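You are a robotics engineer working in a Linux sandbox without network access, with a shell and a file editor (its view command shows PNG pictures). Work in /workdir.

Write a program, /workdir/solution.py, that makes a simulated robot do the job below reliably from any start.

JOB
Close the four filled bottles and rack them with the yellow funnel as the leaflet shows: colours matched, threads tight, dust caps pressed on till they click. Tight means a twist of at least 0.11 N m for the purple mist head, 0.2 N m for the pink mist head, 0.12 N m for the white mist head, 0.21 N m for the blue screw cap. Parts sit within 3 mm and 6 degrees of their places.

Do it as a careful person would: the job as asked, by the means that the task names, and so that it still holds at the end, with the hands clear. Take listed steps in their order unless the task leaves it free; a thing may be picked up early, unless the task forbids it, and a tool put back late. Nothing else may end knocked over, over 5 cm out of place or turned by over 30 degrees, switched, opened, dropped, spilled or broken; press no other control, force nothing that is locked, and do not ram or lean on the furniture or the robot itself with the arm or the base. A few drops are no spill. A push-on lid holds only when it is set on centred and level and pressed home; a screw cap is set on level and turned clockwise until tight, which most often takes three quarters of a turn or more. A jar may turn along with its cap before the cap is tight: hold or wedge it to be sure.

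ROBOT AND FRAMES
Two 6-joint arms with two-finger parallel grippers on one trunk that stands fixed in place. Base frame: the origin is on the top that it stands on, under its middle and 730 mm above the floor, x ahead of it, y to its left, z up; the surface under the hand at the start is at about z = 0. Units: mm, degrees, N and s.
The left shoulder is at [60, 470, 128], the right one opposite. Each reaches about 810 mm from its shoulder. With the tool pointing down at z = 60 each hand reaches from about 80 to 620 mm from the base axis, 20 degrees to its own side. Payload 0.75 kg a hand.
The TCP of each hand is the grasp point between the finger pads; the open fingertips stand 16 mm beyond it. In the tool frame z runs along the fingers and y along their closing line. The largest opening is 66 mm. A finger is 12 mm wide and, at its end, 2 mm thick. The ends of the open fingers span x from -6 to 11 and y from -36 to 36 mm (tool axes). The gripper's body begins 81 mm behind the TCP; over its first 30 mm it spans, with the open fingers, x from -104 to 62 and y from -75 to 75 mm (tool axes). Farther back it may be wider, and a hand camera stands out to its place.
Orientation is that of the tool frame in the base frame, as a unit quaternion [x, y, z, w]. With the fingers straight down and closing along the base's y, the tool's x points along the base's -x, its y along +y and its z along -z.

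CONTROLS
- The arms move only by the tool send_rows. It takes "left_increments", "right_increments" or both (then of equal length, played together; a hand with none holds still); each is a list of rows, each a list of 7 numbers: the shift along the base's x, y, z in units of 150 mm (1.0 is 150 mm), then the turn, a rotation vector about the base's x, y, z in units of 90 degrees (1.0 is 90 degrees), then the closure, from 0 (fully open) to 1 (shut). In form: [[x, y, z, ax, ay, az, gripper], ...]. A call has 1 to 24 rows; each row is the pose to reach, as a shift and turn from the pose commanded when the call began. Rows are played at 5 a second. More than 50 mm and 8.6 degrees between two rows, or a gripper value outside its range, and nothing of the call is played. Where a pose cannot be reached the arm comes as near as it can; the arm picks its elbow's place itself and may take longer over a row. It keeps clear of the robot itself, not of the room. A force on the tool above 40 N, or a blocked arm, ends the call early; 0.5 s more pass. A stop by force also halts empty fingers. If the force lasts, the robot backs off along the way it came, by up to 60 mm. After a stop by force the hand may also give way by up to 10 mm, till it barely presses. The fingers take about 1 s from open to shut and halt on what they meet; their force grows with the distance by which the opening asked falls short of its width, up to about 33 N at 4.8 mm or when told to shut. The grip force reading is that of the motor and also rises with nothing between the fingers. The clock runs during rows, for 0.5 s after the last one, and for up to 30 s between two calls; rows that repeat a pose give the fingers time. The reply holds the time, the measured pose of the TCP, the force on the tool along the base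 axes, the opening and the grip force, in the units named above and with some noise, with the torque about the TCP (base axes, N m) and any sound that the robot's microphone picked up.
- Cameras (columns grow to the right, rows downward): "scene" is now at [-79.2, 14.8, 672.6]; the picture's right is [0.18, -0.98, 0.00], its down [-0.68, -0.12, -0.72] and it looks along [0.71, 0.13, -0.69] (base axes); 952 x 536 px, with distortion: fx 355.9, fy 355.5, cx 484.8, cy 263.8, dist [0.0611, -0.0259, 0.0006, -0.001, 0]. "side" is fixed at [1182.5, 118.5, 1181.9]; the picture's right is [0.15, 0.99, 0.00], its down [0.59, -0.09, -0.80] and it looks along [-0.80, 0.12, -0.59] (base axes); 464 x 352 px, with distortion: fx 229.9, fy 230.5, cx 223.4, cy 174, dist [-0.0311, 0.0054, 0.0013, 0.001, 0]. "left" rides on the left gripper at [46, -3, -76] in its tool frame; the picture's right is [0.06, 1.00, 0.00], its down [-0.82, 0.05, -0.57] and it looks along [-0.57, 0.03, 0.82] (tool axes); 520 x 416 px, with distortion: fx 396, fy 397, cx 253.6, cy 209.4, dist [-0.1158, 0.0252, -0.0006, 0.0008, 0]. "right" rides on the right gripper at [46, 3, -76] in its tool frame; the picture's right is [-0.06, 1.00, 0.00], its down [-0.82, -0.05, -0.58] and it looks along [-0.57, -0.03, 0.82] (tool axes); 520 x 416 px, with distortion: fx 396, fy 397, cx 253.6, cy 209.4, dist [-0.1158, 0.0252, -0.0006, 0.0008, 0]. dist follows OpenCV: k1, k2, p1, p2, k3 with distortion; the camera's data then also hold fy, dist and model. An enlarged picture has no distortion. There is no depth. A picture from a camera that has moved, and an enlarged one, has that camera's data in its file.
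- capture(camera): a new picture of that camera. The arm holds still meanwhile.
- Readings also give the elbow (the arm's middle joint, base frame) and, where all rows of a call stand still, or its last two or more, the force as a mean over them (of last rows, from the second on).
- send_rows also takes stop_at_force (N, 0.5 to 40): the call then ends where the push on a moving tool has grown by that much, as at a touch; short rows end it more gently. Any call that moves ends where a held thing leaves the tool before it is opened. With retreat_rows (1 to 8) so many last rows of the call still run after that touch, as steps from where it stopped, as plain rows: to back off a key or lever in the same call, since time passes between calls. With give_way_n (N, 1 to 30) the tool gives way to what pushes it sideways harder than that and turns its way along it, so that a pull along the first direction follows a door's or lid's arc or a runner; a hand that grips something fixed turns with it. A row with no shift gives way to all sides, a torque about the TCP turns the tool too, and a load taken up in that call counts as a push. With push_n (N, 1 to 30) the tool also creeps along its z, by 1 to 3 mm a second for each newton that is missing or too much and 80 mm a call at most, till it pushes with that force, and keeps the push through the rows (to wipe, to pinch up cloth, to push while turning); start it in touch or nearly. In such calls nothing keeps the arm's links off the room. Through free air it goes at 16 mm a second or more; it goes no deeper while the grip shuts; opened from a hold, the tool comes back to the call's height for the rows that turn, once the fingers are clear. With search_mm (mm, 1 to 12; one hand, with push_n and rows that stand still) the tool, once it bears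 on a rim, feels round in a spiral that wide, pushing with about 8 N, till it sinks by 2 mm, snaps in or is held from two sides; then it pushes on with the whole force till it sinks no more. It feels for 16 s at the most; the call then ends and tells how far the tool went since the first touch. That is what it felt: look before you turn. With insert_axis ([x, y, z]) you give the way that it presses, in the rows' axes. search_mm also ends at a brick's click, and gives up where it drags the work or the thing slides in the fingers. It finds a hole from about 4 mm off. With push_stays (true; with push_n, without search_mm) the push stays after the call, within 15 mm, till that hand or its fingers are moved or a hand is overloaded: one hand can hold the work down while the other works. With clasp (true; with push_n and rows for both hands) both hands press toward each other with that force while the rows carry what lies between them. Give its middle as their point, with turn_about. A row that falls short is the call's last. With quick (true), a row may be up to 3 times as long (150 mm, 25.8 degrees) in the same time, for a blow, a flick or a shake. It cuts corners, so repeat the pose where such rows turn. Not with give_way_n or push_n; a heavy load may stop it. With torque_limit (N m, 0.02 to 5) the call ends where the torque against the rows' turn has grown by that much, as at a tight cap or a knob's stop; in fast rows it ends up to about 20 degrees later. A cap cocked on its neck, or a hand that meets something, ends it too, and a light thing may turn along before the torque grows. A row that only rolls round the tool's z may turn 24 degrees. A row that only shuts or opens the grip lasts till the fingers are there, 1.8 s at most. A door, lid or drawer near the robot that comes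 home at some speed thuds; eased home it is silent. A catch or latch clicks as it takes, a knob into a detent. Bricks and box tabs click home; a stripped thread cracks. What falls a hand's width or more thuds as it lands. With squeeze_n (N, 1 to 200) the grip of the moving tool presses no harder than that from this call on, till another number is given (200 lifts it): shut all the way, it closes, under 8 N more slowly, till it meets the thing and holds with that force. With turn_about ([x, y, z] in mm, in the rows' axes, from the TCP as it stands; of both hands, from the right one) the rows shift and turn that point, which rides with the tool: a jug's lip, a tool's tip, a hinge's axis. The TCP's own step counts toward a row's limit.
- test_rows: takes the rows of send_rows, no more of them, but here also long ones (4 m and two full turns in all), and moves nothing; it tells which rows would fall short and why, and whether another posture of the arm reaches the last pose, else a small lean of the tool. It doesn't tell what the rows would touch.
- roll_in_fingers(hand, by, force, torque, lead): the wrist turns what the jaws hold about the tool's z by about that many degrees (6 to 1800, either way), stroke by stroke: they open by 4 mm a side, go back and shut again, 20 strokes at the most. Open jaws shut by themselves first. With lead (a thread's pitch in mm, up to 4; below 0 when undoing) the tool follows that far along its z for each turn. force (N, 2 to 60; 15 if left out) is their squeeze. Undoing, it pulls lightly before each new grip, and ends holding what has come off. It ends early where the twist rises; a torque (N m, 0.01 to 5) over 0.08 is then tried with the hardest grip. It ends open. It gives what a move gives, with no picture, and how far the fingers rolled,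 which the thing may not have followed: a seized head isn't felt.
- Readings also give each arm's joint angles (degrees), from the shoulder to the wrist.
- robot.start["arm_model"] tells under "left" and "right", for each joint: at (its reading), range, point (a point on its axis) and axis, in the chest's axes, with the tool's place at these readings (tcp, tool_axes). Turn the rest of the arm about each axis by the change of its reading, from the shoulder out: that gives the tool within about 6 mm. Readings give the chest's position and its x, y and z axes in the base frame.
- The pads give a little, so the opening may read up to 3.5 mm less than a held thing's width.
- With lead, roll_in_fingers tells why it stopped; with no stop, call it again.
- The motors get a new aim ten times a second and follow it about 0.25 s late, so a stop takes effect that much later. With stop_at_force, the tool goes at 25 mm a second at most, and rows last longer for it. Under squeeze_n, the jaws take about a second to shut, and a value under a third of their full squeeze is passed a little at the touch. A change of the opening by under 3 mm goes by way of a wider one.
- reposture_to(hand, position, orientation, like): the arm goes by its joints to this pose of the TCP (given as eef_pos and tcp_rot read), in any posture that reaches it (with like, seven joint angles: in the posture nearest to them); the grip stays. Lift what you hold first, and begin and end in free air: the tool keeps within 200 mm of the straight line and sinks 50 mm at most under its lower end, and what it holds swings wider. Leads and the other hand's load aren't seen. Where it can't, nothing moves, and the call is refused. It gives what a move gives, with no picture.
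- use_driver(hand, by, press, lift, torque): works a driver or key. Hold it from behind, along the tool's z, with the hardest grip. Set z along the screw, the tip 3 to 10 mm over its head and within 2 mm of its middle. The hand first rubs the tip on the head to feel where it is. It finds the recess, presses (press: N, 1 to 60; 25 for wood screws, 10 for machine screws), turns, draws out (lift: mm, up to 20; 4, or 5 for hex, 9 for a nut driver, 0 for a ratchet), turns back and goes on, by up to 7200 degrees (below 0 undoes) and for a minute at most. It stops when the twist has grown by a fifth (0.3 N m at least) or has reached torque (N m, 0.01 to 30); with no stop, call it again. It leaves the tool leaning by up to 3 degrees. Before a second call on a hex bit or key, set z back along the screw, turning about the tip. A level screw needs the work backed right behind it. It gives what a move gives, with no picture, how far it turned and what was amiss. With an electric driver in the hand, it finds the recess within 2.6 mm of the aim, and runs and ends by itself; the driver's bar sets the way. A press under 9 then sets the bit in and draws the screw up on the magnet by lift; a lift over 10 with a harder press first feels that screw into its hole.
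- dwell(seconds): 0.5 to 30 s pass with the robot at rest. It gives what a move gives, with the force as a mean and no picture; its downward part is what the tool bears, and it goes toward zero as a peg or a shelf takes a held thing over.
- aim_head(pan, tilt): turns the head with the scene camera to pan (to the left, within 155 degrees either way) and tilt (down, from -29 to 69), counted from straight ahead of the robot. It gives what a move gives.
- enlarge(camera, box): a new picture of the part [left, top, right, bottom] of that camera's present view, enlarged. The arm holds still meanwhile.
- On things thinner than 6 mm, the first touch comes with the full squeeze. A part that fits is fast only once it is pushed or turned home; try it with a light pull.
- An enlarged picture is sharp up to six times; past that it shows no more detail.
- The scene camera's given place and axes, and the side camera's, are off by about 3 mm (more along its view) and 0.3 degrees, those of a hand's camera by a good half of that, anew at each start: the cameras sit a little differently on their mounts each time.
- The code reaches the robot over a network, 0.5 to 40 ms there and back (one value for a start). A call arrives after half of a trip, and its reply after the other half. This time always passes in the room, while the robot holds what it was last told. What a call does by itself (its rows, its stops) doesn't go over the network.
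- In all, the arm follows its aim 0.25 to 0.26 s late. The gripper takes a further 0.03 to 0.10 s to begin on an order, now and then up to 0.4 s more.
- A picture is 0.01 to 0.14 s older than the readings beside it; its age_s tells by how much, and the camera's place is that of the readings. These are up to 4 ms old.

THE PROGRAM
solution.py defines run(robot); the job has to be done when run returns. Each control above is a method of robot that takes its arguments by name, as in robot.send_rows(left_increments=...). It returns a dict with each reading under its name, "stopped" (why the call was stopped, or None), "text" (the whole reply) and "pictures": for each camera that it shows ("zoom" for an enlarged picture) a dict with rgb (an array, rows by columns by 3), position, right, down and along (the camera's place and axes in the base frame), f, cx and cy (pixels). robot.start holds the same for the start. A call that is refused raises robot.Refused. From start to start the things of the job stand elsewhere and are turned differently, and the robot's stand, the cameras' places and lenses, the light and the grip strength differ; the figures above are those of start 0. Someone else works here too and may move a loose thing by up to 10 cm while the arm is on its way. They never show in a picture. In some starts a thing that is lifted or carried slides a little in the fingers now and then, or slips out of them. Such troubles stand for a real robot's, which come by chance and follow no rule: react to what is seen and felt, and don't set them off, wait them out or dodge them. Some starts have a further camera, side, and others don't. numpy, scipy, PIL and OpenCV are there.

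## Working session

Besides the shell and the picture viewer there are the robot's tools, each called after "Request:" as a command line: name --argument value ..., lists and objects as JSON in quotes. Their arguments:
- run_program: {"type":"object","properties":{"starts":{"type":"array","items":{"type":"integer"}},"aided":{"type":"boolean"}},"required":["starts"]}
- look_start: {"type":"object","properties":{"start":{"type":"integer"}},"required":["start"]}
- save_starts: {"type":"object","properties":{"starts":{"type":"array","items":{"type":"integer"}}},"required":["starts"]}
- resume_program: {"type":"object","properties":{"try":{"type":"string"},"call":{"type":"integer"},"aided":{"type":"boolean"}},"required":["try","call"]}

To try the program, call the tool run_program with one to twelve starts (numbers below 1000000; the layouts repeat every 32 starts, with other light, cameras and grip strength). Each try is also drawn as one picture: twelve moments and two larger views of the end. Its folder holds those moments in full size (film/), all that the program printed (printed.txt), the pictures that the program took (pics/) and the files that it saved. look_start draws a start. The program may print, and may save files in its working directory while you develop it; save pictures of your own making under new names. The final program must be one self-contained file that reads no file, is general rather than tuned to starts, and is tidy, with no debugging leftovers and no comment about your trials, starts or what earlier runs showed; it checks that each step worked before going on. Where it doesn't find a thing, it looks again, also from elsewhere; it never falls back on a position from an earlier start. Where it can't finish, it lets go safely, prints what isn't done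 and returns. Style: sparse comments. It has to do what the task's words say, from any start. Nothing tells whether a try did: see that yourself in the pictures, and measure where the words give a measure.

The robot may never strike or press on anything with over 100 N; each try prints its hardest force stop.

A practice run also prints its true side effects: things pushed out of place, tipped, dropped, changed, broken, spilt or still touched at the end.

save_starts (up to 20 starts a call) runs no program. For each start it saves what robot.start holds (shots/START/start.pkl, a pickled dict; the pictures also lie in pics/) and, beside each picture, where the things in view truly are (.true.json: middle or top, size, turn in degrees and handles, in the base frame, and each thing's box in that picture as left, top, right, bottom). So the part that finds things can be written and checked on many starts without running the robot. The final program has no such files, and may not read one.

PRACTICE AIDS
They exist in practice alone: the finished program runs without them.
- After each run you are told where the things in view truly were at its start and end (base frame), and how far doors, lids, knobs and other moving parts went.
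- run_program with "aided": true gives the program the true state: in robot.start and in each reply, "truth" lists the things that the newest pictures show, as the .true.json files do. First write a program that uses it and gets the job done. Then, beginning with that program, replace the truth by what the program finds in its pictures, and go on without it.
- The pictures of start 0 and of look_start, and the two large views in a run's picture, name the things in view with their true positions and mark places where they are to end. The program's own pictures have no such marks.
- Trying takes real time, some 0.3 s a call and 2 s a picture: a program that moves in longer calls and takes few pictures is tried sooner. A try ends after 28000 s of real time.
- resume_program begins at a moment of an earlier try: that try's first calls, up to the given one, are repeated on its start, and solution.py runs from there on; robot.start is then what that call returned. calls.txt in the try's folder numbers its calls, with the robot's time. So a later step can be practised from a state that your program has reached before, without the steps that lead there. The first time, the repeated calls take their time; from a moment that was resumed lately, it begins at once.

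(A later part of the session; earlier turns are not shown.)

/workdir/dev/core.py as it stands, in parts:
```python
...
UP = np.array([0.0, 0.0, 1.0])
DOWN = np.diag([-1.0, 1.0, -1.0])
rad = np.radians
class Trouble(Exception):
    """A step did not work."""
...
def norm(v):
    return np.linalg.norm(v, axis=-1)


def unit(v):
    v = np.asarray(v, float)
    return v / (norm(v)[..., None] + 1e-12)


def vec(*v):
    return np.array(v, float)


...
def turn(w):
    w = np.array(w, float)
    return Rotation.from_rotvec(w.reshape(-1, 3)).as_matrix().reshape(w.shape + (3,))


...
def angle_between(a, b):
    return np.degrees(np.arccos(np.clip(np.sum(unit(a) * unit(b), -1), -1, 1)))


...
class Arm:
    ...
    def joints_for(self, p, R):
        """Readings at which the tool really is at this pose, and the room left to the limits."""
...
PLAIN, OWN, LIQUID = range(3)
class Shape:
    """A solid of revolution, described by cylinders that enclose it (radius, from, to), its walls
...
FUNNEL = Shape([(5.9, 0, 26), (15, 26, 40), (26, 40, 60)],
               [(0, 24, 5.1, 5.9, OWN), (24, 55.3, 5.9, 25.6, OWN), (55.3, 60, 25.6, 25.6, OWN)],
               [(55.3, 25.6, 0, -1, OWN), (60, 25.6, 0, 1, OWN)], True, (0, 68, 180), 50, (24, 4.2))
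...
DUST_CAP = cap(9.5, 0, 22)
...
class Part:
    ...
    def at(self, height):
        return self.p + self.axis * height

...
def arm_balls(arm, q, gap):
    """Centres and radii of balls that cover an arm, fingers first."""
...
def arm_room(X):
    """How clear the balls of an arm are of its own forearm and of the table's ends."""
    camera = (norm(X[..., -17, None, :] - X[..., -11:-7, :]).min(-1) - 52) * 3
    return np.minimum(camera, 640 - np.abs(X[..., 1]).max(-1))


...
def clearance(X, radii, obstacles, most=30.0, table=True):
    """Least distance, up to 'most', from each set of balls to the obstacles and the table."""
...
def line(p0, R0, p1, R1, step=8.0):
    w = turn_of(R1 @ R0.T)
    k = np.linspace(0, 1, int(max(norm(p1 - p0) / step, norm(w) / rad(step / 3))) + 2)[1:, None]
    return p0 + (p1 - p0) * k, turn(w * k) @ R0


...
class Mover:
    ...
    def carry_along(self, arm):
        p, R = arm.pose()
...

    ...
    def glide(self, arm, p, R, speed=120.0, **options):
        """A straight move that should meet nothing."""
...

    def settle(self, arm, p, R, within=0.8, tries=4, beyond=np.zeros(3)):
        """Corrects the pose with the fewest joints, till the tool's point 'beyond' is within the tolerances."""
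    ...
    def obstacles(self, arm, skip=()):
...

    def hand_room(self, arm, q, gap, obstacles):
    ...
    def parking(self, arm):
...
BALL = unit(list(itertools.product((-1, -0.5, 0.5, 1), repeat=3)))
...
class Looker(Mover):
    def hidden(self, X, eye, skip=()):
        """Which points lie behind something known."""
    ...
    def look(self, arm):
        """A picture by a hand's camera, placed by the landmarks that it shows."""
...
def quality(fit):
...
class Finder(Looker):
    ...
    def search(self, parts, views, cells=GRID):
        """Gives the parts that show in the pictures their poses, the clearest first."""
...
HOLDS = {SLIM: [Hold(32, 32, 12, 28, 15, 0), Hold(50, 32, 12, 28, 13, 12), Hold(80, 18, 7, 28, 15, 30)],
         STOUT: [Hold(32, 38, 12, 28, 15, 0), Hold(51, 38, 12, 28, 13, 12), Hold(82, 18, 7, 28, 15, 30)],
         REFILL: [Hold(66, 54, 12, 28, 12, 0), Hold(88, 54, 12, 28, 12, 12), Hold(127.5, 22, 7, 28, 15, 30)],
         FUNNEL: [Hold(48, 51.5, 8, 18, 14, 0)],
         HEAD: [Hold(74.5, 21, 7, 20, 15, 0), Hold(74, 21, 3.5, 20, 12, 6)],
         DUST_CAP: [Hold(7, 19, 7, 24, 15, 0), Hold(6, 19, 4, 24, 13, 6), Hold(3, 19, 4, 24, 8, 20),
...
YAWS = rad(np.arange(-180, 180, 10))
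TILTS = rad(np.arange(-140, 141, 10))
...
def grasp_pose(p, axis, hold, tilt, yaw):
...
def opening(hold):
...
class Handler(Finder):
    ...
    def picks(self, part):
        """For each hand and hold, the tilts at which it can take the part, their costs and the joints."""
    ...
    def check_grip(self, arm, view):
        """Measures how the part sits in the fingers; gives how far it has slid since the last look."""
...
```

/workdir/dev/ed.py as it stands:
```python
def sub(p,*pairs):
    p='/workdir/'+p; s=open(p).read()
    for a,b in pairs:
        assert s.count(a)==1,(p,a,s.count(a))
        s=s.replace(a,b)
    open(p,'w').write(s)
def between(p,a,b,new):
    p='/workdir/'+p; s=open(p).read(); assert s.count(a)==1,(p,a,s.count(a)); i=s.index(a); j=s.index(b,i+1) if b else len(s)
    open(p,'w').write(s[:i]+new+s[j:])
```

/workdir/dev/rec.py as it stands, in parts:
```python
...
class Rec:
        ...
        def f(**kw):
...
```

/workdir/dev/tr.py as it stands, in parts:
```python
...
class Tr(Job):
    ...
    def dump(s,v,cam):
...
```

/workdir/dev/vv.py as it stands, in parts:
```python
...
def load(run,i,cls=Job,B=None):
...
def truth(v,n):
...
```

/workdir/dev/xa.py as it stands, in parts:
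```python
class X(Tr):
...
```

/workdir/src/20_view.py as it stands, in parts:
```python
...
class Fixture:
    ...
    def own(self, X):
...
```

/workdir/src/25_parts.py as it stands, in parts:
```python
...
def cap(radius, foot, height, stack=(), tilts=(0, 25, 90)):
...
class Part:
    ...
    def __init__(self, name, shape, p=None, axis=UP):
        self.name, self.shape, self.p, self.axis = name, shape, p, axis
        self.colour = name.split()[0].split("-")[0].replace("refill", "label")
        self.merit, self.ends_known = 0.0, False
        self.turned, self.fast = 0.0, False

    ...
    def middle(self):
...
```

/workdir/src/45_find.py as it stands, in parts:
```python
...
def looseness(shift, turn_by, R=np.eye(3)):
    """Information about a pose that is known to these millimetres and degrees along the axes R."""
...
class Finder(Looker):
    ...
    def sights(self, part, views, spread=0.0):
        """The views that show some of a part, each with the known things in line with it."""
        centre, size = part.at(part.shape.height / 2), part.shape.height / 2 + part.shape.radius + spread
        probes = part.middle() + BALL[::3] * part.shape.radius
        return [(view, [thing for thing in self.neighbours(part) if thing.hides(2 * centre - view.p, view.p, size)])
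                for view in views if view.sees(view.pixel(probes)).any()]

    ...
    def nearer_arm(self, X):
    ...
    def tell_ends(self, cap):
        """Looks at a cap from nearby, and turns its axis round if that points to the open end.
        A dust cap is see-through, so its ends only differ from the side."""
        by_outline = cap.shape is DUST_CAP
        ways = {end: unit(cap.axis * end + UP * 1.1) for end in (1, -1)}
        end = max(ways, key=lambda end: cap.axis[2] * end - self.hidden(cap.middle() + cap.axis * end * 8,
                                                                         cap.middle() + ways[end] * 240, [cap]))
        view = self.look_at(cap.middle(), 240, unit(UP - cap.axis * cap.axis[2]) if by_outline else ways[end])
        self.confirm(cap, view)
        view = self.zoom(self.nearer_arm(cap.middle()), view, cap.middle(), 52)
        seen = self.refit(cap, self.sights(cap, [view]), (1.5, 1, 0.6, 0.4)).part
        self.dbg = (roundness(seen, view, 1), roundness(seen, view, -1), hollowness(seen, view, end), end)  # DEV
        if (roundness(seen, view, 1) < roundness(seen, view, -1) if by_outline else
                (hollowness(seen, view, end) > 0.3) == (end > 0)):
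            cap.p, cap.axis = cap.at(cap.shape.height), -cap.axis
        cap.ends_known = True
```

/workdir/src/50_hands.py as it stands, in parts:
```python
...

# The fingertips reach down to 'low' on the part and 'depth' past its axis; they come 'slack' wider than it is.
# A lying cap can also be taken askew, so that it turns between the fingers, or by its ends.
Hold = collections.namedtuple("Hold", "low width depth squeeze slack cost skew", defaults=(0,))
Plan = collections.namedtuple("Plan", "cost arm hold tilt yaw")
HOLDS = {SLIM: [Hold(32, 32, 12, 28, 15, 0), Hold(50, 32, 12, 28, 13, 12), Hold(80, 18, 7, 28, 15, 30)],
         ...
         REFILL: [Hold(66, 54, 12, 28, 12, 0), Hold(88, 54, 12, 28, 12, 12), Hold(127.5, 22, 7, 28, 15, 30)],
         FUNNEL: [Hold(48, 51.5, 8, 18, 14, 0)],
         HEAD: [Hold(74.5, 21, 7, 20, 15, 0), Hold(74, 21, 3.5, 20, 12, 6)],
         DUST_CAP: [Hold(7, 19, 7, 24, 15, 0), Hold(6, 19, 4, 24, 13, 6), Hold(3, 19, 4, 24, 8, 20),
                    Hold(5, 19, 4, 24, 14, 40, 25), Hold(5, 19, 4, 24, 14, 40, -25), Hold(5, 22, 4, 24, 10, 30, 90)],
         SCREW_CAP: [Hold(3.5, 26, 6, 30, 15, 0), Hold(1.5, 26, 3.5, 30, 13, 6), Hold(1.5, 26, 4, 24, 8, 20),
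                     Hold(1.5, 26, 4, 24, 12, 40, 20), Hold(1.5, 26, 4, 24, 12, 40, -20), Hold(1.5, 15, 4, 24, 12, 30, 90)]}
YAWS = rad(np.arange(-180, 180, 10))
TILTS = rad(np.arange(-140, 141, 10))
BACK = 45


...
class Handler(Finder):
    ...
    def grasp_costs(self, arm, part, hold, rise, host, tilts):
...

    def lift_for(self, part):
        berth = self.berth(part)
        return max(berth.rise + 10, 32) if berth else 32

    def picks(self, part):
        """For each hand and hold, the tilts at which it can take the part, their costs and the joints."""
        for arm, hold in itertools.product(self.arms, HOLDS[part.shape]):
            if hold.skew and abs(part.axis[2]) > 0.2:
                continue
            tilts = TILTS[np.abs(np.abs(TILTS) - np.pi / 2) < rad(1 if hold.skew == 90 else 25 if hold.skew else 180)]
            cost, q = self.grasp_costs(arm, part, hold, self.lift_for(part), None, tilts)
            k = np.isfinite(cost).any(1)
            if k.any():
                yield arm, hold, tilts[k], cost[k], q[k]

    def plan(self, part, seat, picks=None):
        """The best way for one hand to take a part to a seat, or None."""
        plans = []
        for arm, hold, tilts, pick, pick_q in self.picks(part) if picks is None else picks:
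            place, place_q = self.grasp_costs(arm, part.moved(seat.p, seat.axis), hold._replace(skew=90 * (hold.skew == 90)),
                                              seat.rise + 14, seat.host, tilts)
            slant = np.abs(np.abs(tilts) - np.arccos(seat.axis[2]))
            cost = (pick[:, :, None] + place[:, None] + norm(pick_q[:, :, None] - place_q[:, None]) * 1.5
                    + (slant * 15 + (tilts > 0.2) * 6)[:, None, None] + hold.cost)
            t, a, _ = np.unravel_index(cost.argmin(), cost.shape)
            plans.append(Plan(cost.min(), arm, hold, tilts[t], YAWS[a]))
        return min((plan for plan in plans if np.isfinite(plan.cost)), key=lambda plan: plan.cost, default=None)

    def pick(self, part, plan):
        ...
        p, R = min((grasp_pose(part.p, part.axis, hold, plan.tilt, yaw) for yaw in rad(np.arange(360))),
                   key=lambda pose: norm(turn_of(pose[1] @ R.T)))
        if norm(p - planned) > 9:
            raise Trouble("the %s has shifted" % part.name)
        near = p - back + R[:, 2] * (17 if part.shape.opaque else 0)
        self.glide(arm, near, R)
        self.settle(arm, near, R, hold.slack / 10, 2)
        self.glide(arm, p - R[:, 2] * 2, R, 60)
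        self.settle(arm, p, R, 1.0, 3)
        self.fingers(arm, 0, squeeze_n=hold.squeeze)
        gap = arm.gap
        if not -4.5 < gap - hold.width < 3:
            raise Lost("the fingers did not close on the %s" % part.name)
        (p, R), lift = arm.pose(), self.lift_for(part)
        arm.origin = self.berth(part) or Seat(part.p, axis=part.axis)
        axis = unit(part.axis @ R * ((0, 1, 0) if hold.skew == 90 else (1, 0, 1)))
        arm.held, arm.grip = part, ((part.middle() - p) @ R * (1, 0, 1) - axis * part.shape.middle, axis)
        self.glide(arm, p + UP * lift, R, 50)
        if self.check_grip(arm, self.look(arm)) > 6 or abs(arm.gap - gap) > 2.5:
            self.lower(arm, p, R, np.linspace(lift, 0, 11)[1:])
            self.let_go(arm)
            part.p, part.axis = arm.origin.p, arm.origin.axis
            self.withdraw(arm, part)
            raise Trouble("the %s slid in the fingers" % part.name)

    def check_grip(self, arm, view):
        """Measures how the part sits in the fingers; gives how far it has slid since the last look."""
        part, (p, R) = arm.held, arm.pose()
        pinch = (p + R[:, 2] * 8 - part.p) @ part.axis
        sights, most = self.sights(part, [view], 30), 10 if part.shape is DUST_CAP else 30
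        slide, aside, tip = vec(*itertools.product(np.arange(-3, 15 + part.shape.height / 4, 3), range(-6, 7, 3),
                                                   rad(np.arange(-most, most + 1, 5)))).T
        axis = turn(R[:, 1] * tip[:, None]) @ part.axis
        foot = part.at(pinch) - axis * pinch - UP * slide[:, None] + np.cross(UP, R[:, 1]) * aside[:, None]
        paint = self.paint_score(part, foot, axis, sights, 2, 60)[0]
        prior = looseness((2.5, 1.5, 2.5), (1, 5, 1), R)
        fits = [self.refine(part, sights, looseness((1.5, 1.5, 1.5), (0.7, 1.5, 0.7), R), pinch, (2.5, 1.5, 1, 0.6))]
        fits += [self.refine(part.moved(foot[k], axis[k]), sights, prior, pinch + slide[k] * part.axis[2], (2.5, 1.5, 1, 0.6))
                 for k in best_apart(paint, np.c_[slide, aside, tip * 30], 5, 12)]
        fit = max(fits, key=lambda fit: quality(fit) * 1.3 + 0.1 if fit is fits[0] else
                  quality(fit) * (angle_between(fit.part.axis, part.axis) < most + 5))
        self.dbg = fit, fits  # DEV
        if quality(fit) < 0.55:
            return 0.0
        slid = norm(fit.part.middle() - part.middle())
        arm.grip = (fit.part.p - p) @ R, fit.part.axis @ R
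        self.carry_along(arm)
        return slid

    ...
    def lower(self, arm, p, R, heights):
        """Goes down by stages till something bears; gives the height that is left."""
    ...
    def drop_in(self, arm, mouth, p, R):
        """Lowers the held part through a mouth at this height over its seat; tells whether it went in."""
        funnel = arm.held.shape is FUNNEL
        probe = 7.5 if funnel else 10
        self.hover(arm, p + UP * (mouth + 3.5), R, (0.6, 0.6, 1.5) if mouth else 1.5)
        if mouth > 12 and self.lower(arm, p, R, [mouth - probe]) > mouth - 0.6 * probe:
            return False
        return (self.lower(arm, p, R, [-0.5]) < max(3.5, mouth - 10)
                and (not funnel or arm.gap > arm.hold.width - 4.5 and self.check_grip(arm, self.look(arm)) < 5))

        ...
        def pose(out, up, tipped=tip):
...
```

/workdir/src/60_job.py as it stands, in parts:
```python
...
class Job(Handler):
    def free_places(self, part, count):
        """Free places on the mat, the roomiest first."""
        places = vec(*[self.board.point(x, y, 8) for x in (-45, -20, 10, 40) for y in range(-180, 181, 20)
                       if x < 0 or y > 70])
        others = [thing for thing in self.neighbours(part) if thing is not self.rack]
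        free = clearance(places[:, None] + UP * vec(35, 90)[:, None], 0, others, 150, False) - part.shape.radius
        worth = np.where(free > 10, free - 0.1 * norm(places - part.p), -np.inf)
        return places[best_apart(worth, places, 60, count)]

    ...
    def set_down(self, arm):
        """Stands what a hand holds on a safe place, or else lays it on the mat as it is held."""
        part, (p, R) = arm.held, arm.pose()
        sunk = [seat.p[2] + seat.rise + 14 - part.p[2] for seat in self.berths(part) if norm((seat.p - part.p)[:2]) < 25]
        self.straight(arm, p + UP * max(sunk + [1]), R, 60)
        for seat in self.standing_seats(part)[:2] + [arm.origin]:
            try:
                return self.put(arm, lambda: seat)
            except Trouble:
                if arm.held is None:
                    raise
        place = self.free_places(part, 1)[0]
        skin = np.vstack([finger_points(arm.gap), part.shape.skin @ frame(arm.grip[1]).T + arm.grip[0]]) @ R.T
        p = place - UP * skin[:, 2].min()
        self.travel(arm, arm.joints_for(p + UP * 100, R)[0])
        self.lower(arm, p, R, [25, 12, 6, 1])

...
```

View /tmp/a.jpg

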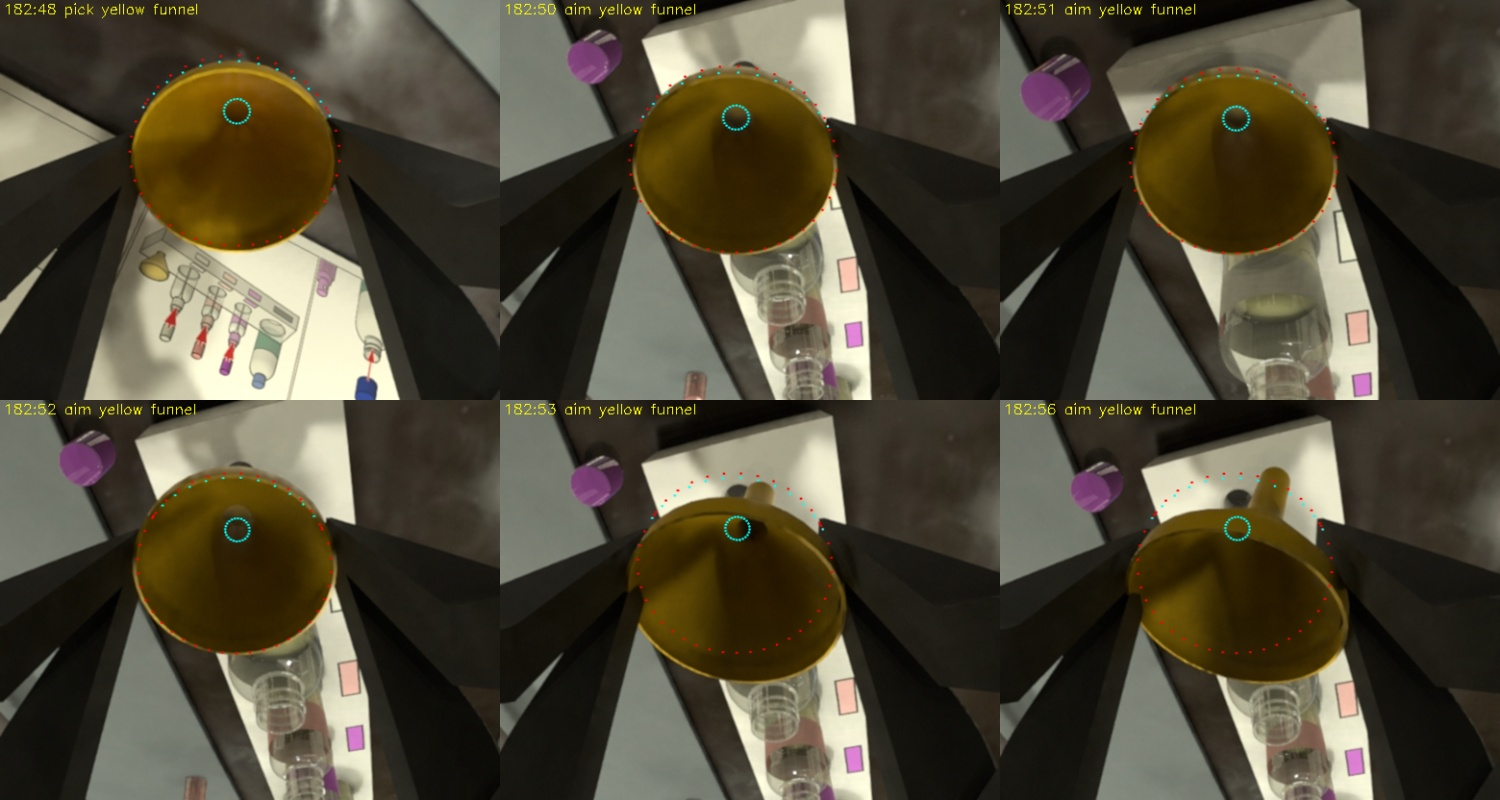

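```bash
cd /workdir && cat > dev/fu.py <<'EOF'
from vv import *
import re,core
cases=[]
for run in sorted(glob.glob('runs/02[3-9]_*')+glob.glob('runs/03*_*')):
    if not os.path.exists(run+'/log.pkl'): continue
    on=False
    for l in open(run+'/out.txt'):
        if 'PICK' in l: on='funnel' in l
        m=re.search(r'grip v(\d+) .*gap (\S+)',l)
        if on and m: cases.append((run,int(m[1]),float(m[2])))
pickle.dump(cases,open('/tmp/fu.pkl','wb')); print(len(cases))
def variant(k):
    walls=[(0, 24, 5.1, 5.9, OWN), (24, 55.3, 5.9, 25.6, OWN), (55.3, 60, 25.6, 25.6, OWN)]
    S=Shape([(5.9, 0, 26), (15, 26, 40), (26, 40, 60)],walls,[(55.3, 25.6, 0, -1, OWN), (60, 25.6, 0, 1, OWN)], True, (0, 68, 180), 50, (24, 4.2))
    if k==1: S.marks=np.vstack([S.marks,S.marks[S.inner]]); S.inner=np.r_[S.inner,S.inner[S.inner]]
    FUNNEL.marks,FUNNEL.inner=S.marks,S.inner
out=[]
for run,i,gap in cases:
    if gap<47 or '023' in run and not (i%1==0): continue
    B,v=load(run,i); a=v.arm; P=a.held
    if P is None: continue
    T,tilt=truth(v,P.name); line=[]
    g=a.grip
    for k in 0,1:
        variant(k); a.grip=g; B.carry_along(a); B.check_grip(a,v); fit,fits=B.dbg
        e=[norm(f.part.at(30)-T) for f in fits]
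        good=[quality(f) for f,x in zip(fits,e) if x<3]; bad=[quality(f) for f,x in zip(fits,e) if x>4]
        line+=[max(good,default=0),max(bad,default=0)]
    out.append(line)
    if line[1]>line[0]*0.9: print(run[5:],i,np.round(line,2))
out=np.array(out); out=out[out[:,0]>0]
for k in 0,2: print(len(out),np.percentile(out[:,k+1]/np.maximum(out[:,k],.01),[50,75,90,95,100]).round(2))
EOF
time ./py dev/fu.py
```

```text
149
023_start11 49 [1.29 1.21 1.16 1.05]
023_start12 60 [1.12 1.02 1.01 0.89]
023_start19 87 [0.   0.8  0.   0.79]
023_start19 89 [0.   0.73 0.64 0.65]
023_start6 63 [1.24 1.15 1.12 0.98]
024_start64 41 [1.23 1.21 1.21 1.03]
024_start64 43 [1.02 0.98 0.92 0.91]
024_start64 44 [1.09 1.38 1.02 1.38]
024_start66 43 [1.1  1.   1.04 0.93]
024_start66 44 [1.19 1.37 1.09 1.37]
024_start68 43 [1.22 1.16 1.12 0.94]
024_start68 44 [1.16 1.23 1.04 1.23]
024_start69 60 [1.16 1.1  1.09 0.98]
024_start69 61 [1.25 1.41 1.17 1.41]
024_start75 44 [1.22 1.23 1.08 1.23]
024_start78 88 [1.3  1.28 1.21 1.28]
024_start82 66 [1.21 1.33 1.13 1.37]
024_start83 79 [1.15 1.09 1.07 0.96]
024_start83 82 [1.24 1.33 1.17 1.33]
026_start131 44 [1.01 1.19 1.   1.06]
026_start131 45 [1.   1.28 0.93 1.28]
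026_start134 76 [1.19 1.3  1.03 1.3 ]
026_start150 44 [1.17 1.17 1.13 0.96]
026_start150 45 [1.13 1.46 1.07 1.46]
027_start135 60 [1.08 1.15 1.   1.02]
027_start135 61 [1.03 1.25 0.94 1.25]
027_start136 61 [1.34 1.41 1.23 1.41]
027_start138 62 [1.36 1.29 1.29 1.29]
027_start151 44 [1.22 1.19 1.1  1.05]
027_start151 45 [1.1  1.24 1.01 1.24]
027_start155 44 [0.   1.02 0.   0.84]
027_start155 46 [1.15 1.05 1.09 0.88]
027_start155 47 [1.17 1.28 1.11 1.28]
027_start76 77 [1.04 1.05 1.18 0.91]
027_start95 61 [1.29 1.41 1.2  1.41]
028_start161 59 [1.28 1.21 1.22 1.24]
028_start164 45 [0.82 0.87 0.76 0.79]
028_start164 47 [1.   1.06 0.87 0.85]
028_start165 60 [1.25 1.15 1.15 0.91]
028_start165 61 [1.26 1.39 1.19 1.39]
028_start166 61 [1.09 1.35 0.98 1.35]
028_start171 55 [1.16 1.26 1.11 1.26]
028_start178 64 [1.31 1.35 1.26 1.35]
028_start179 80 [1.23 1.4  1.14 1.4 ]
028_start182 51 [1.11 1.58 1.1  1.58]
028_start182 52 [0.55 1.01 0.58 0.95]
028_start186 43 [1.24 1.15 1.12 1.12]
028_start186 45 [1.29 1.22 1.2  1.23]
028_start186 46 [1.29 1.24 1.22 1.13]
116 [0.86 0.98 1.12 1.21 1.82]
116 [0.81 1.   1.21 1.34 1.64]
real	1m37.579s
user	1m34.927s
sys	0m2.084s
```

```bash
cd /workdir && cat > dev/fu2.py <<'EOF'
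from vv import *
cases=pickle.load(open('/tmp/fu.pkl','rb'))
def variant(r):
    walls=[(0, 24, 5.1, 5.9, OWN), (24, 55.3, 5.9, 25.6, OWN), (55.3, 60, 25.6, 25.6, OWN)]
    S=Shape([(5.9, 0, 26), (15, 26, 40), (26, 40, 60)],walls,[(55.3, 25.6, 0, -1, OWN), (60, 25.6, 0, 1, OWN)]+([(60,r,0,1,PLAIN)] if r else []), True, (0, 68, 180), 50, (24, 4.2))
    FUNNEL.marks,FUNNEL.inner=S.marks,S.inner
out=[];errs=[]
V=[0,24.6,24.2]
for run,i,gap in cases:
    if gap<47 or '023' in run: continue
    B,v=load(run,i); a=v.arm; P=a.held
    if P is None: continue
    T,tilt=truth(v,P.name); line=[];el=[]
    g=a.grip
    for k in V:
        variant(k); a.grip=g; B.carry_along(a); B.check_grip(a,v); fit,fits=B.dbg
        e=[norm(f.part.at(30)-T) for f in fits]
        good=[quality(f) for f,x in zip(fits,e) if x<3]; bad=[quality(f) for f,x in zip(fits,e) if x>4]
        line+=[max(good,default=0),max(bad,default=0)]; el.append(np.r_[fits[0].part.at(30)-T,angle_between(fits[0].part.axis,UP)-tilt])
    out.append(line); errs.append(el)
out=np.array(out); errs=np.array(errs); k=(out[:,0]>0)&(np.abs(errs[:,0]).max(1)<4); out=out[k]; errs=errs[k]
for j,r in enumerate(V): print(r,len(out),np.percentile(out[:,2*j+1]/np.maximum(out[:,2*j],.01),[50,75,90,95,100]).round(2),'good',np.percentile(out[:,2*j],[0,10,50]).round(2),'err',errs[:,j].mean(0).round(2),errs[:,j].std(0).round(2))
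EOF
time ./py dev/fu2.py
```

```text
0 90 [0.89 1.03 1.13 1.22 1.43] good [0.82 1.08 1.23] err [ 0.12 -0.28 -0.24 -0.04] [0.69 0.58 0.63 0.81]
24.6 90 [0.91 0.99 1.05 1.07 1.25] good [0.87 1.01 1.11] err [ 0.09 -0.34  0.13 -0.18] [0.7  0.6  0.63 0.74]
24.2 90 [0.91 0.98 1.06 1.12 1.23] good [0.72 0.9  1.01] err [ 0.07 -0.36  0.06 -0.16] [0.72 0.59 0.72 0.75]
real	1m48.634s
user	1m46.440s
sys	0m2.152s
```

```bash
cd /workdir && ./py dev/tt.py 028:164 133 143 "funnel" | cut -c1-150; ./py dev/tt.py 028:165 443 449 "pink dust" | cut -c1-150; ./py dev/tt.py 028:161 33 41 "purple dust" | cut -c1-150; ./py dev/vv.py 3 028:164:40,41 028:171:38 028:165:110,114 028:161:15
```

```text
133 enlarge
134 capture
135 l 2 d 16 -0 43 -6 -2 1 | p 224.3 0.7 200.8 q6 -10 F -0 -1 -3 Tz 0.03 gap 65.8 | yel 476 -172 30 t0 y-98.0 
136 l 15 d 57 495 106 11 15 78 | p 288.7 494.6 328.9 q6 -7 F 6 2 6 Tz -0.04 gap 65.8 | yel 476 -172 30 t0 y-98.0 
137 r 13 d 170 150 -93 1 2 97 | p 451.7 -356.7 238.0 q6 -86 F -8 -2 -4 Tz 0.01 gap 65.3 | yel 476 -172 30 t0 y-98.0 
138 r 12 d 27 177 -121 0 1 73 | p 479.6 -179.1 107.5 q6 -141 F 5 3 1 Tz 0.02 gap 65.3 | yel 531 -86 16 t69 y-66.0 
139 enlarge
140 capture
141 r 6 d -1 -1 45 0 -0 -0 | p 479.5 -179.1 150.7 q6 -141 F -5 -5 -4 Tz 0.03 gap 65.3 | yel 531 -86 16 t69 y-66.0 
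142 r 8 d -12 7 92 -9 -23 -20 | p 469.0 -168.5 245.2 q6 -114 F 2 2 0 Tz 0.02 gap 65.3 | yel 531 -86 16 t69 y-66.0 
143 capture
443 enlarge
444 capture
445 r 13 d 75 -70 25 12 9 -92 | p 275.7 -161.8 185.9 q6 -53 F 4 6 -0 Tz 0.03 gap 33.9 | pin 319 -260 19 t0 y51.0 
446 r 12 d 47 -89 -115 4 10 -67 | p 320.3 -254.8 76.2 q6 -5 F 0 -2 -2 Tz -0.03 gap 33.9 | pin 399 -252 19 t2 y41.0 
447 enlarge
448 capture
449 r 6 d -1 -0 45 0 0 0 | p 319.6 -254.6 122.5 q6 -6 F 1 0 -1 Tz 0.02 gap 33.9 | pin 411 -251 19 t0 y45.0 
33 capture
34 r 4 d -5 6 -14 0 -0 -2 | p 287.6 -117.6 44.3 q6 -113 F 1 2 -1 Tz -0.03 gap 32.1 | pur 274 -108 10 t90 y-42.0 
35 r 3 d -1 -1 -0 -0 0 -0 | p 287.6 -118.8 43.7 q6 -112 F 0 1 0 Tz -0.02 gap 32.1 | pur 274 -108 10 t90 y-42.0 
36 r 7 d -10 8 -22 0 -0 0 | p 278.6 -114.8 24.9 q6 -113 F -2 -8 6 Tz -0.18 gap 31.4 | pur 274 -108 10 t90 y-42.0 
37 r 3 d -1 1 -2 0 -0 -0 | p 278.9 -110.5 25.0 q6 -114 F 2 2 4 Tz 0.11 gap 31.6 | pur 274 -108 10 t90 y-42.0 
38 r 3 d -3 1 -5 -0 0 0 | p 278.9 -110.2 24.9 q6 -114 F -0 -6 10 Tz -0.16 gap 31.6 | pur 274 -108 10 t90 y-42.0 
39 r 3 d -0 -0 0 -0 -0 0 | p 278.9 -110.1 24.9 q6 -114 F 2 -6 11 Tz -0.12 gap 31.6 | pur 274 -108 10 t90 y-42.0 
40 r 1 d 0 0 0 0 0 0 | p 275.1 -108.5 21.2 q6 -114 F 2 2 2 Tz 0.08 gap 0.2 | pur 275 -31 10 t89 y-136.0 
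41 r 1 d 0 0 0 0 0 0 | p 273.6 -109.5 21.3 q6 -114 F 1 -2 8 Tz 0.03 gap 31.4 | pur 275 -31 10 t89 y-136.0 
```

View /tmp/a.jpg

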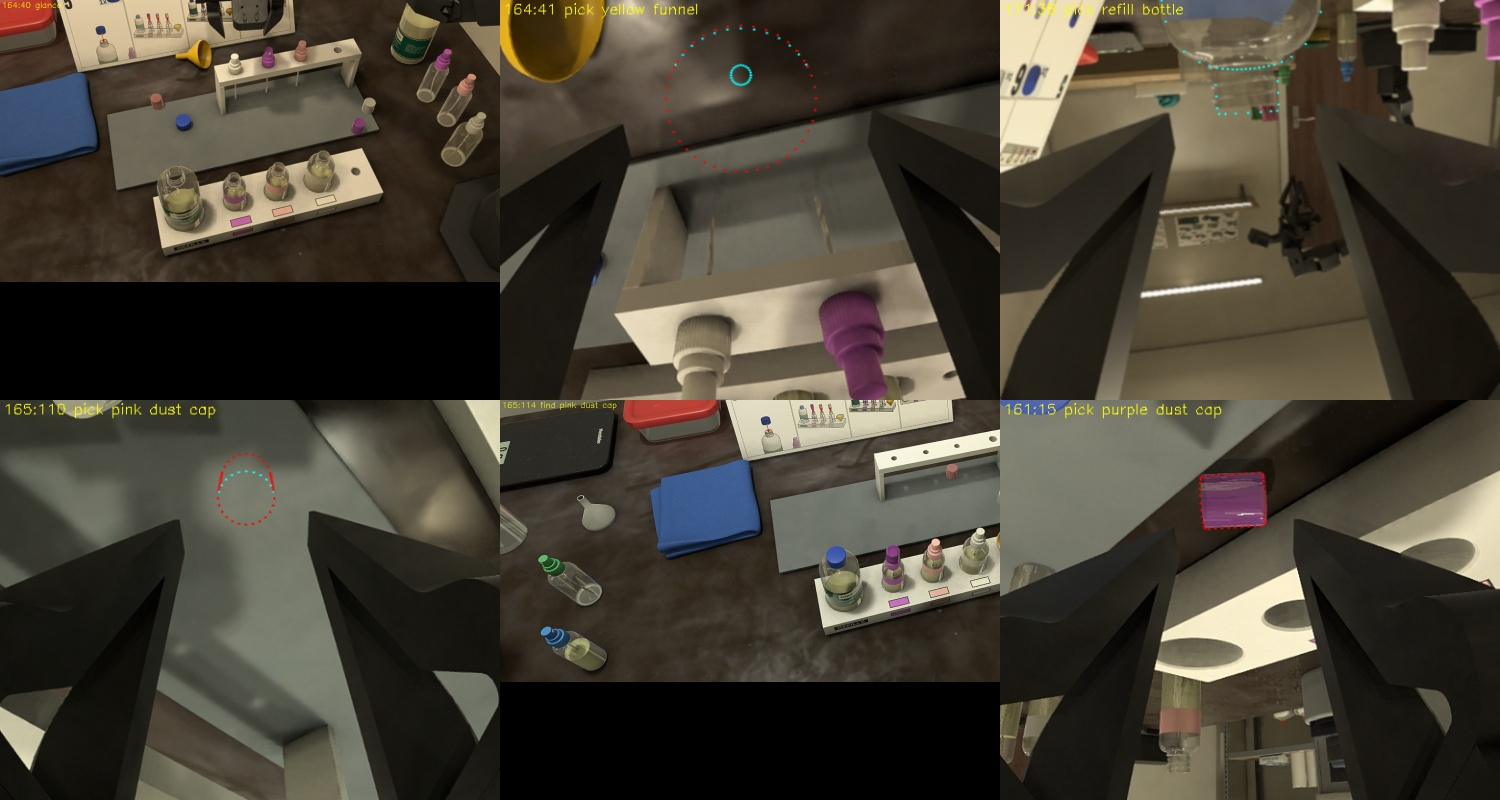

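```bash
cd /workdir && grep -n -A22 "def make_board" src/20_view.py; cat > dev/p3.py <<'EOF'
from vv import *
import glob
n=len(glob.glob('runs/028_start165/v/*'))
B,v=load('028:165',n); P=B.parts['pink dust cap']; print(P.p,P.axis,B.board.own(P.p))
for arm in B.arms: arm.q=arm.joints_for(B.parking(arm),DOWN)[0]
t=time.time()
for arm,hold,tilts,cost,q in B.picks(P): print(arm.name,hold,np.degrees(tilts),cost.min(1).round())
print(time.time()-t)
arm=B.right; hold=HOLDS[DUST_CAP][1]
tilt,yaw=np.meshgrid(TILTS,YAWS,indexing='ij'); at,R=grasp_pose(P.p,P.axis,hold,tilt.ravel(),yaw.ravel())
for arm in B.arms:
    q,room=arm.joints_for(at,R); X,r=arm_balls(arm,q,opening(hold)); ob=B.obstacles(arm,[P])
    c=np.minimum(clearance(X,r,ob),arm_room(X)); c[room<0.03]=-99
    for k in np.argsort(-c)[:8]:
        per=[(getattr(o,'name',type(o).__name__),round(float(clearance(X[k],r,[o],table=False)),1)) for o in ob]
        out=[]
        for d in -R[k,:,2]*22,-R[k,:,2]*45,UP*16,UP*32:
            qq,rr=arm.joints_for(at[k]+d,R[k]); out.append(round(float(B.hand_room(arm,qq,opening(hold),ob)),1))
        print(arm.name,np.degrees([tilt.ravel()[k],yaw.ravel()[k],room[k]]).round(),c[k].round(1),out,[x for x in per if x[1]<12])
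EOF
./py dev/p3.py
```

```text
157:def make_board():
158-    edges = [outline(-74.5, 74.5, -219.7, 219.7, 7.4, 6), outline(22, 58, -210, 30, 93.8)]
159-    return Fixture(edges, [(-75, 75, -220, 220, 0, 8), (22, 58, -210, 30, 82, 94),
160-                           (22, 58, 22, 30, 0, 82), (22, 58, -210, -202, 0, 82)])
161-
162-
163-def make_leaflet():
164-    return Fixture([outline(0, 300, -210, 210, 0, 12)], [(0, 300, -210, 210, -12, 0)], rad(-61))
165-
166-
167-def edge_normals(view, edges, p=None, R=None):
168-    X, bright, along = edges[:, 0], edges[:, 1], edges[:, 2]
169-    u = view.pixel(X, p, R)
170-    n = unit((view.pixel(X + along, p, R) - u)[:, ::-1] * (1, -1))
171-    return u, n * np.sign(np.sum((view.pixel(X + bright, p, R) - u) * n, 1))[:, None]
172-
173-
174-def peak(slope, steps, reach, cap, favour=1.0):
175-    """Offset and height of the best peak in each row of slope."""
176-    slope = np.nan_to_num(slope, nan=1e6)
177-    is_peak = (slope[:, 1:-1] >= slope[:, 2:]) & (slope[:, 1:-1] > slope[:, :-2]) & (slope[:, 1:-1] < 1e5)
178-    worth = (np.minimum(slope, cap) * favour)[:, 1:-1] * np.exp(-0.5 * (steps[1:-1] / reach) ** 2)
179-    i = np.argmax(np.where(is_peak, worth, -1), 1) + 1
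[ 411.77 -250.22    8.02] [-0.  0.  1.] [  45.83 -110.76    8.02]
1.525099277496338
left [-140. -180.  -57.] -99.0 [-98.8, -107.3, -80.5, -70.6] [('Fixture', 5.9), ('Fixture', -38.8), ('post', 4.3), ('refill bottle', 1.9), ('blue spare sprayer', 7.3)]
left [-140. -170.  -57.] -99.0 [-103.3, -112.4, -84.4, -74.3] [('Fixture', -37.1), ('post', 3.3), ('refill bottle', 5.3), ('blue spare sprayer', 4.5)]
left [-140. -160.  -57.] -99.0 [-108.5, -118.2, -88.7, -78.5] [('Fixture', -32.6), ('post', 2.3), ('blue spare sprayer', 2.4)]
left [-140. -150.  -57.] -99.0 [-114.2, -124.7, -93.5, -83.0] [('Fixture', -27.6), ('post', 1.2), ('blue spare sprayer', 1.2)]
left [-140. -140.  -57.] -99.0 [-120.3, -131.6, -98.7, -87.9] [('Fixture', -22.2), ('post', -0.1), ('blue spare sprayer', 0.9)]
left [-140. -130.  -57.] -99.0 [-126.7, -139.0, -104.0, -93.0] [('Fixture', -18.5), ('post', -1.3), ('blue spare sprayer', 1.8)]
left [-140. -120.  -57.] -99.0 [-133.2, -146.5, -109.3, -98.1] [('Fixture', -24.0), ('post', -2.6), ('blue spare sprayer', 3.8)]
left [-140. -110.  -57.] -99.0 [-139.5, -153.7, -114.5, -103.1] [('Fixture', -22.6), ('post', -3.8), ('blue spare sprayer', 7.0)]
right [-60. 150.  20.] 6.0 [13.2, 23.6, -1.2, -2.8] [('Fixture', 6.0)]
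right [-50. 170.  16.] 6.0 [13.9, 5.9, 0.8, -4.7] [('Fixture', 6.0)]
right [ -50. -180.   11.] 6.0 [5.7, -10.4, 7.1, 0.7] [('Fixture', 6.0)]
right [-50.   0.  21.] 4.3 [12.4, 13.1, -0.6, -5.5] [('Fixture', 4.3), ('white dust cap', 10.8)]
right [ 50. -30.  27.] 4.2 [7.2, 14.9, -4.8, -2.5] [('Fixture', 4.2), ('Fixture', 7.5)]
right [ -40. -180.   22.] 3.7 [11.9, 18.8, -1.0, -5.0] [('Fixture', 3.7)]
right [-50.  10.  14.] 3.5 [6.0, 14.6, -0.6, -5.5] [('Fixture', 3.5)]
right [-50. 160.  22.] 3.5 [10.0, 16.6, -0.6, -5.5] [('Fixture', 3.5)]
```

```bash
cd /workdir && cat > dev/mv.py <<'EOF'
import pickle,glob,numpy as np
for run in sorted(glob.glob('runs/02[2-9]_*')+glob.glob('runs/03*_*')):
    try: st,log,ex=pickle.load(open(run+'/log.pkl','rb'))
    except Exception: continue
    last={};tips={}
    for i,(n,kw,r) in enumerate(log):
        hands=[np.array(r[h+'_eef_pos']) for h in('left','right') if h+'_eef_pos' in r]
        gaps=[r[h+'_finger_gap'] for h in('left','right') if h+'_eef_pos' in r]
        for t in r.get('truth',[]):
            c=np.array(t['centre']); k=t['name']
            if k in last and hands:
                c0,t0,h0,j=last[k]
                if np.linalg.norm(c-c0)>12 and min(np.linalg.norm(c0-h) for h in h0)>85 and 'button' not in k and 'tube' not in k: print(run[5:],i+1,'(%d)'%j,k,c0,'->',c,'d%.0f'%np.linalg.norm((c-c0)[:2]),'tilt',t0,t.get('tilt'),'hand before %.0f after %.0f'%(min(np.linalg.norm(c0-h) for h in h0),min(np.linalg.norm(c0-h) for h in hands)))
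            if hands: last[k]=c,t.get('tilt'),hands,i+1
EOF
./py dev/mv.py | cut -c1-170 | head -50; ls runs | grep -E "^02[2-8]" | wc -l
```

```text
023_start12 26 (25) purple dust cap [ 333. -337.   10.] -> [ 386. -413.   10.] d93 tilt 89 90 hand before 156 after 74
024_start64 291 (289) yellow funnel [ 214. -230.   40.] -> [ 249. -228.   40.] d35 tilt 0 0 hand before 161 after 262
024_start64 291 (289) purple-banded bottle [214. -40.  54.] -> [238. -38.  54.] d24 tilt 0 0 hand before 95 after 259
024_start64 291 (289) white-banded bottle [ 214. -168.   55.] -> [ 245. -166.   55.] d31 tilt 0 0 hand before 103 after 239
024_start64 291 (289) refill bottle [214.  35.  78.] -> [234.  37.  78.] d20 tilt 0 0 hand before 142 after 286
024_start64 291 (289) bottle rack [210. -90.  16.] -> [237. -88.  16.] d27 tilt 0 0 hand before 114 after 271
024_start64 300 (299) pink mist head [ 445. -240.   54.] -> [ 444. -210.   10.] d30 tilt 148 90 hand before 133 after 162
024_start75 451 (448) refill bottle [285. -15.  45.] -> [347. -72.  35.] d84 tilt 109 90 hand before 166 after 208
024_start75 451 (448) blue screw cap [329.  28.  24.] -> [382. -17.  35.] d70 tilt 109 90 hand before 211 after 249
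024_start75 494 (493) purple-banded bottle [213. -90.  54.] -> [197. -90.  54.] d16 tilt 0 0 hand before 212 after 200
024_start75 494 (493) purple mist head [213. -90.  69.] -> [197. -90.  69.] d16 tilt 0 0 hand before 211 after 201
024_start75 524 (491) bottle rack [ 210. -140.   16.] -> [ 194. -140.   16.] d16 tilt 0 0 hand before 225 after 191
024_start78 467 (465) yellow funnel [ 214. -229.   40.] -> [ 250. -217.   40.] d38 tilt 0 0 hand before 112 after 281
024_start78 467 (465) purple-banded bottle [214. -40.  54.] -> [239. -28.  54.] d28 tilt 0 0 hand before 151 after 243
024_start78 467 (465) pink-banded bottle [ 214. -102.   54.] -> [242. -90.  54.] d30 tilt 0 0 hand before 104 after 237
024_start78 467 (465) refill bottle [214.  34.  78.] -> [236.  47.  78.] d26 tilt 0 0 hand before 210 after 256
024_start78 467 (465) purple mist head [214. -40.  69.] -> [239. -28.  69.] d28 tilt 0 0 hand before 144 after 234
024_start78 467 (465) pink mist head [ 214. -102.   69.] -> [242. -90.  69.] d30 tilt 0 0 hand before 93 after 229
024_start78 467 (465) bottle rack [210. -90.  16.] -> [238. -78.  16.] d30 tilt 0 0 hand before 142 after 265
024_start78 471 (467) white-banded bottle [ 476. -111.   20.] -> [497. -97.  19.] d25 tilt 92 91 hand before 193 after 179
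024_start78 471 (417) pink dust cap [ 454. -157.   11.] -> [ 532. -121.   12.] d86 tilt 0 8 hand before 202 after 190
024_start78 473 (472) white mist head [545. -65.  50.] -> [512. -26.  10.] d51 tilt 154 90 hand before 159 after 159
027_start136 371 (370) blue screw cap [ 465. -366.    8.] -> [ 479. -427.    8.] d63 tilt 0 0 hand before 130 after 59
027_start76 55 (52) purple dust cap [ 321. -269.   18.] -> [ 325. -188.   18.] d81 tilt 90 90 hand before 156 after 56
028_start164 138 (137) yellow funnel [ 476. -172.   30.] -> [531. -86.  16.] d102 tilt 0 69 hand before 279 after 78
028_start165 446 (445) pink dust cap [ 319. -260.   19.] -> [ 399. -252.   19.] d80 tilt 0 2 hand before 198 after 57
028_start165 449 (446) pink dust cap [ 399. -252.   19.] -> [ 411. -251.   19.] d12 tilt 2 0 hand before 97 after 130
62
```

```bash
cd /workdir && cat > /tmp/ed1.py <<'EOF'
from ed import *
f='src/50_hands.py'
sub(f,('''# A lying cap can also be taken askew, so that it turns between the fingers, or by its ends.
Hold = collections.namedtuple("Hold", "low width depth squeeze slack cost skew", defaults=(0,))''',
'''# A lying cap can also be taken askew, so that it turns between the fingers, or by its ends.
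# With a small lift, the part is drawn out from under something.
Hold = collections.namedtuple("Hold", "low width depth squeeze slack cost skew lift", defaults=(0, LIFT))'''),
('# The fingertips reach down','BACK, LIFT = 45, 32\n# The fingertips reach down'),('BACK = 45\n',''),
('FUNNEL: [Hold(48, 51.5, 8, 18, 14, 0)],','FUNNEL: [Hold(48, 51.5, 8, 18, 14, 0), Hold(48, 51.5, 5, 18, 11, 30, lift=5)],'),
('Hold(5, 22, 4, 24, 10, 30, 90)],','Hold(5, 22, 4, 24, 10, 30, 90),\n                    Hold(6, 19, 4, 24, 11, 50, lift=5)],'),
('Hold(1.5, 15, 4, 24, 12, 30, 90)]}','Hold(1.5, 15, 4, 24, 12, 30, 90),\n                     Hold(1.5, 26, 4, 24, 11, 50, lift=5)]}'),
('''    def lift_for(self, part):
        berth = self.berth(part)
        return max(berth.rise + 10, 32) if berth else 32''','''    def lift_for(self, part, hold):
        berth = self.berth(part)
        return max(berth.rise + 10, LIFT) if berth else hold.lift'''),
('self.grasp_costs(arm, part, hold, self.lift_for(part), None, tilts)','self.grasp_costs(arm, part, hold, self.lift_for(part, hold), None, tilts)'),
('arm.pose(), self.lift_for(part)','arm.pose(), self.lift_for(part, hold)'),
('''            raise Trouble("the %s slid in the fingers" % part.name)
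''','''            raise Trouble("the %s slid in the fingers" % part.name)
        if lift < LIFT:
            self.glide(arm, p + UP * lift - back, R, 50)
'''),
('''        self.settle(arm, p, R, 1.0, 3)
''','''        self.settle(arm, p, R, 1.0, 3)
        if norm(arm.pose()[0] - p) > 4:
            part.failed.append(hold)
            raise Trouble("the fingers did not get round the %s" % part.name)
'''),
('[:, None, None] + hold.cost)','[:, None, None] + hold.cost + 20 * part.failed.count(hold))'),
('''        slide, aside, tip = vec(*itertools.product(np.arange(-3, 15 + part.shape.height / 4, 3), range(-6, 7, 3),
                                                   rad(np.arange(-most, most + 1, 5)))).T
        axis = turn(R[:, 1] * tip[:, None]) @ part.axis
''','''        askew = 24 if part.shape is FUNNEL and arm.gap < PINCHED else 0
        slide, aside, tip, lean = vec(*itertools.product(
            np.arange(-3 - askew, 15 + part.shape.height / 4 - askew, 3), range(-6, 7, 3),
            rad(range(-most, most + 1, 5)), rad(range(-askew, askew + 1, 8)))).T
        axis = turn(R[:, 1] * tip[:, None] + R[:, 0] * lean[:, None]) @ part.axis
'''),
('prior = looseness((2.5, 1.5, 2.5), (1, 5, 1), R)','prior = looseness((2.5, 1.5, 2.5), (1 + askew / 5, 5, 1), R)'),
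('np.c_[slide, aside, tip * 30]','np.c_[slide, aside, tip * 30, lean * 30]'),
('''        return (self.lower(arm, p, R, [-0.5]) < max(3.5, mouth - 10)
                and (not funnel or arm.gap > arm.hold.width - 4.5 and self.check_grip(arm, self.look(arm)) < 5))''',
'''        return (self.lower(arm, p, R, [-0.5]) < max(3.5, mouth - 10)
                and (not funnel or self.check_grip(arm, self.look(arm)) < 8))'''),
('YAWS = ','# Below this opening the fingers have the funnel by its cone, where it can sit askew.\nPINCHED = 47.5\nYAWS = '))
sub('src/25_parts.py',('(60, 25.6, 0, 1, OWN)], True,','(60, 25.6, 0, 1, OWN), (60, 24.6, 0, 1, PLAIN)],\n               True,'),
 ('self.turned, self.fast = 0.0, False','self.turned, self.fast, self.failed = 0.0, False, []'))
sub('src/60_job.py',('UP * vec(35, 90)[:, None], 0','UP * vec(45, 90)[:, None], 0'),
 ('place = self.free_places(part, 1)[0]','place = [*self.free_places(part, 1), arm.origin.p][0]'))
sub('src/45_find.py',('probes = part.middle() + BALL[::3] * part.shape.radius','probes = np.vstack([part.middle() + BALL[::3] * part.shape.radius, part.at(part.shape.height)])'),
 ('''        end = max(ways, key=lambda end: cap.axis[2] * end - self.hidden(cap.middle() + cap.axis * end * 8,
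                                                                         cap.middle() + ways[end] * 240, [cap]))
''','''        handy = UP + 0.2 * unit(self.nearer_arm(cap.p).shoulder - cap.p)
        end = max(ways, key=lambda end: cap.axis @ handy * end - self.hidden(cap.middle() + cap.axis * end * 8,
                                                                              cap.middle() + ways[end] * 240, [cap]))
'''))
EOF
./py /tmp/ed1.py && ./build.sh && cat > dev/fu3.py <<'EOF'
from vv import *
cases=pickle.load(open('/tmp/fu.pkl','rb'))
for run,i,gap in cases:
    if gap>47.5 or '023' in run or ('182' in run and i%3!=2): continue
    B,v=load(run,i); a=v.arm; P=a.held
    T,tilt=truth(v,P.name); B.carry_along(a); t=time.time(); o=[]
    for k in range(2):
        slid=B.check_grip(a,v); fit,fits=B.dbg; o.append('q %.2f slid %.0f e %s tilt %.0f/%d'%(quality(fit),slid,np.round(P.at(30)-T),angle_between(P.axis,UP),tilt))
    print(run[5:],i,gap,*o,'%.1fs'%(time.time()-t))
EOF
./py dev/fu3.py
```

```text
027_start129 61 42.1 q 0.93 slid 20 e [-0.  1. -0.] tilt 24/24 q 1.02 slid 0 e [-0.  1. -0.] tilt 24/24 2.4s
027_start76 80 44.3 q 1.28 slid 14 e [ 0.  1. -0.] tilt 16/13 q 1.28 slid 0 e [ 0.  1. -0.] tilt 16/13 2.4s
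028_start182 53 44.8 q 0.93 slid 18 e [ 2. -2.  2.] tilt 12/13 q 1.25 slid 1 e [-0. -2.  2.] tilt 14/13 2.3s
028_start182 56 43.9 q 1.18 slid 22 e [ 1. -2.  2.] tilt 23/22 q 1.14 slid 0 e [ 0. -2.  2.] tilt 23/22 2.3s
028_start182 59 43.6 q 1.16 slid 20 e [ 1. -0. -1.] tilt 28/29 q 1.24 slid 0 e [ 1. -0. -1.] tilt 28/29 2.4s
028_start182 62 43.5 q 1.11 slid 19 e [ 0.  1. -2.] tilt 28/28 q 1.13 slid 0 e [ 0.  1. -2.] tilt 28/28 2.3s
028_start182 65 43.6 q 1.21 slid 20 e [ 1. -0. -1.] tilt 29/28 q 1.21 slid 0 e [ 1. -0. -1.] tilt 29/28 2.3s
028_start182 68 43.6 q 1.13 slid 19 e [-0.  1. -2.] tilt 28/28 q 1.12 slid 0 e [-0.  1. -2.] tilt 28/28 2.4s
028_start182 71 43.5 q 1.13 slid 19 e [ 1.  1. -2.] tilt 29/29 q 1.20 slid 0 e [ 1.  1. -1.] tilt 29/29 2.4s
028_start182 74 42.7 q 1.22 slid 21 e [-1.  0. -2.] tilt 31/31 q 1.24 slid 0 e [-1.  0. -2.] tilt 31/31 2.3s
028_start182 77 42.7 q 1.21 slid 21 e [-1.  0. -1.] tilt 31/31 q 1.24 slid 0 e [-1.  0. -1.] tilt 31/31 2.6s
028_start182 80 42.7 q 1.20 slid 21 e [-0.  0. -1.] tilt 31/31 q 1.17 slid 0 e [-0.  0. -1.] tilt 31/31 2.2s
```

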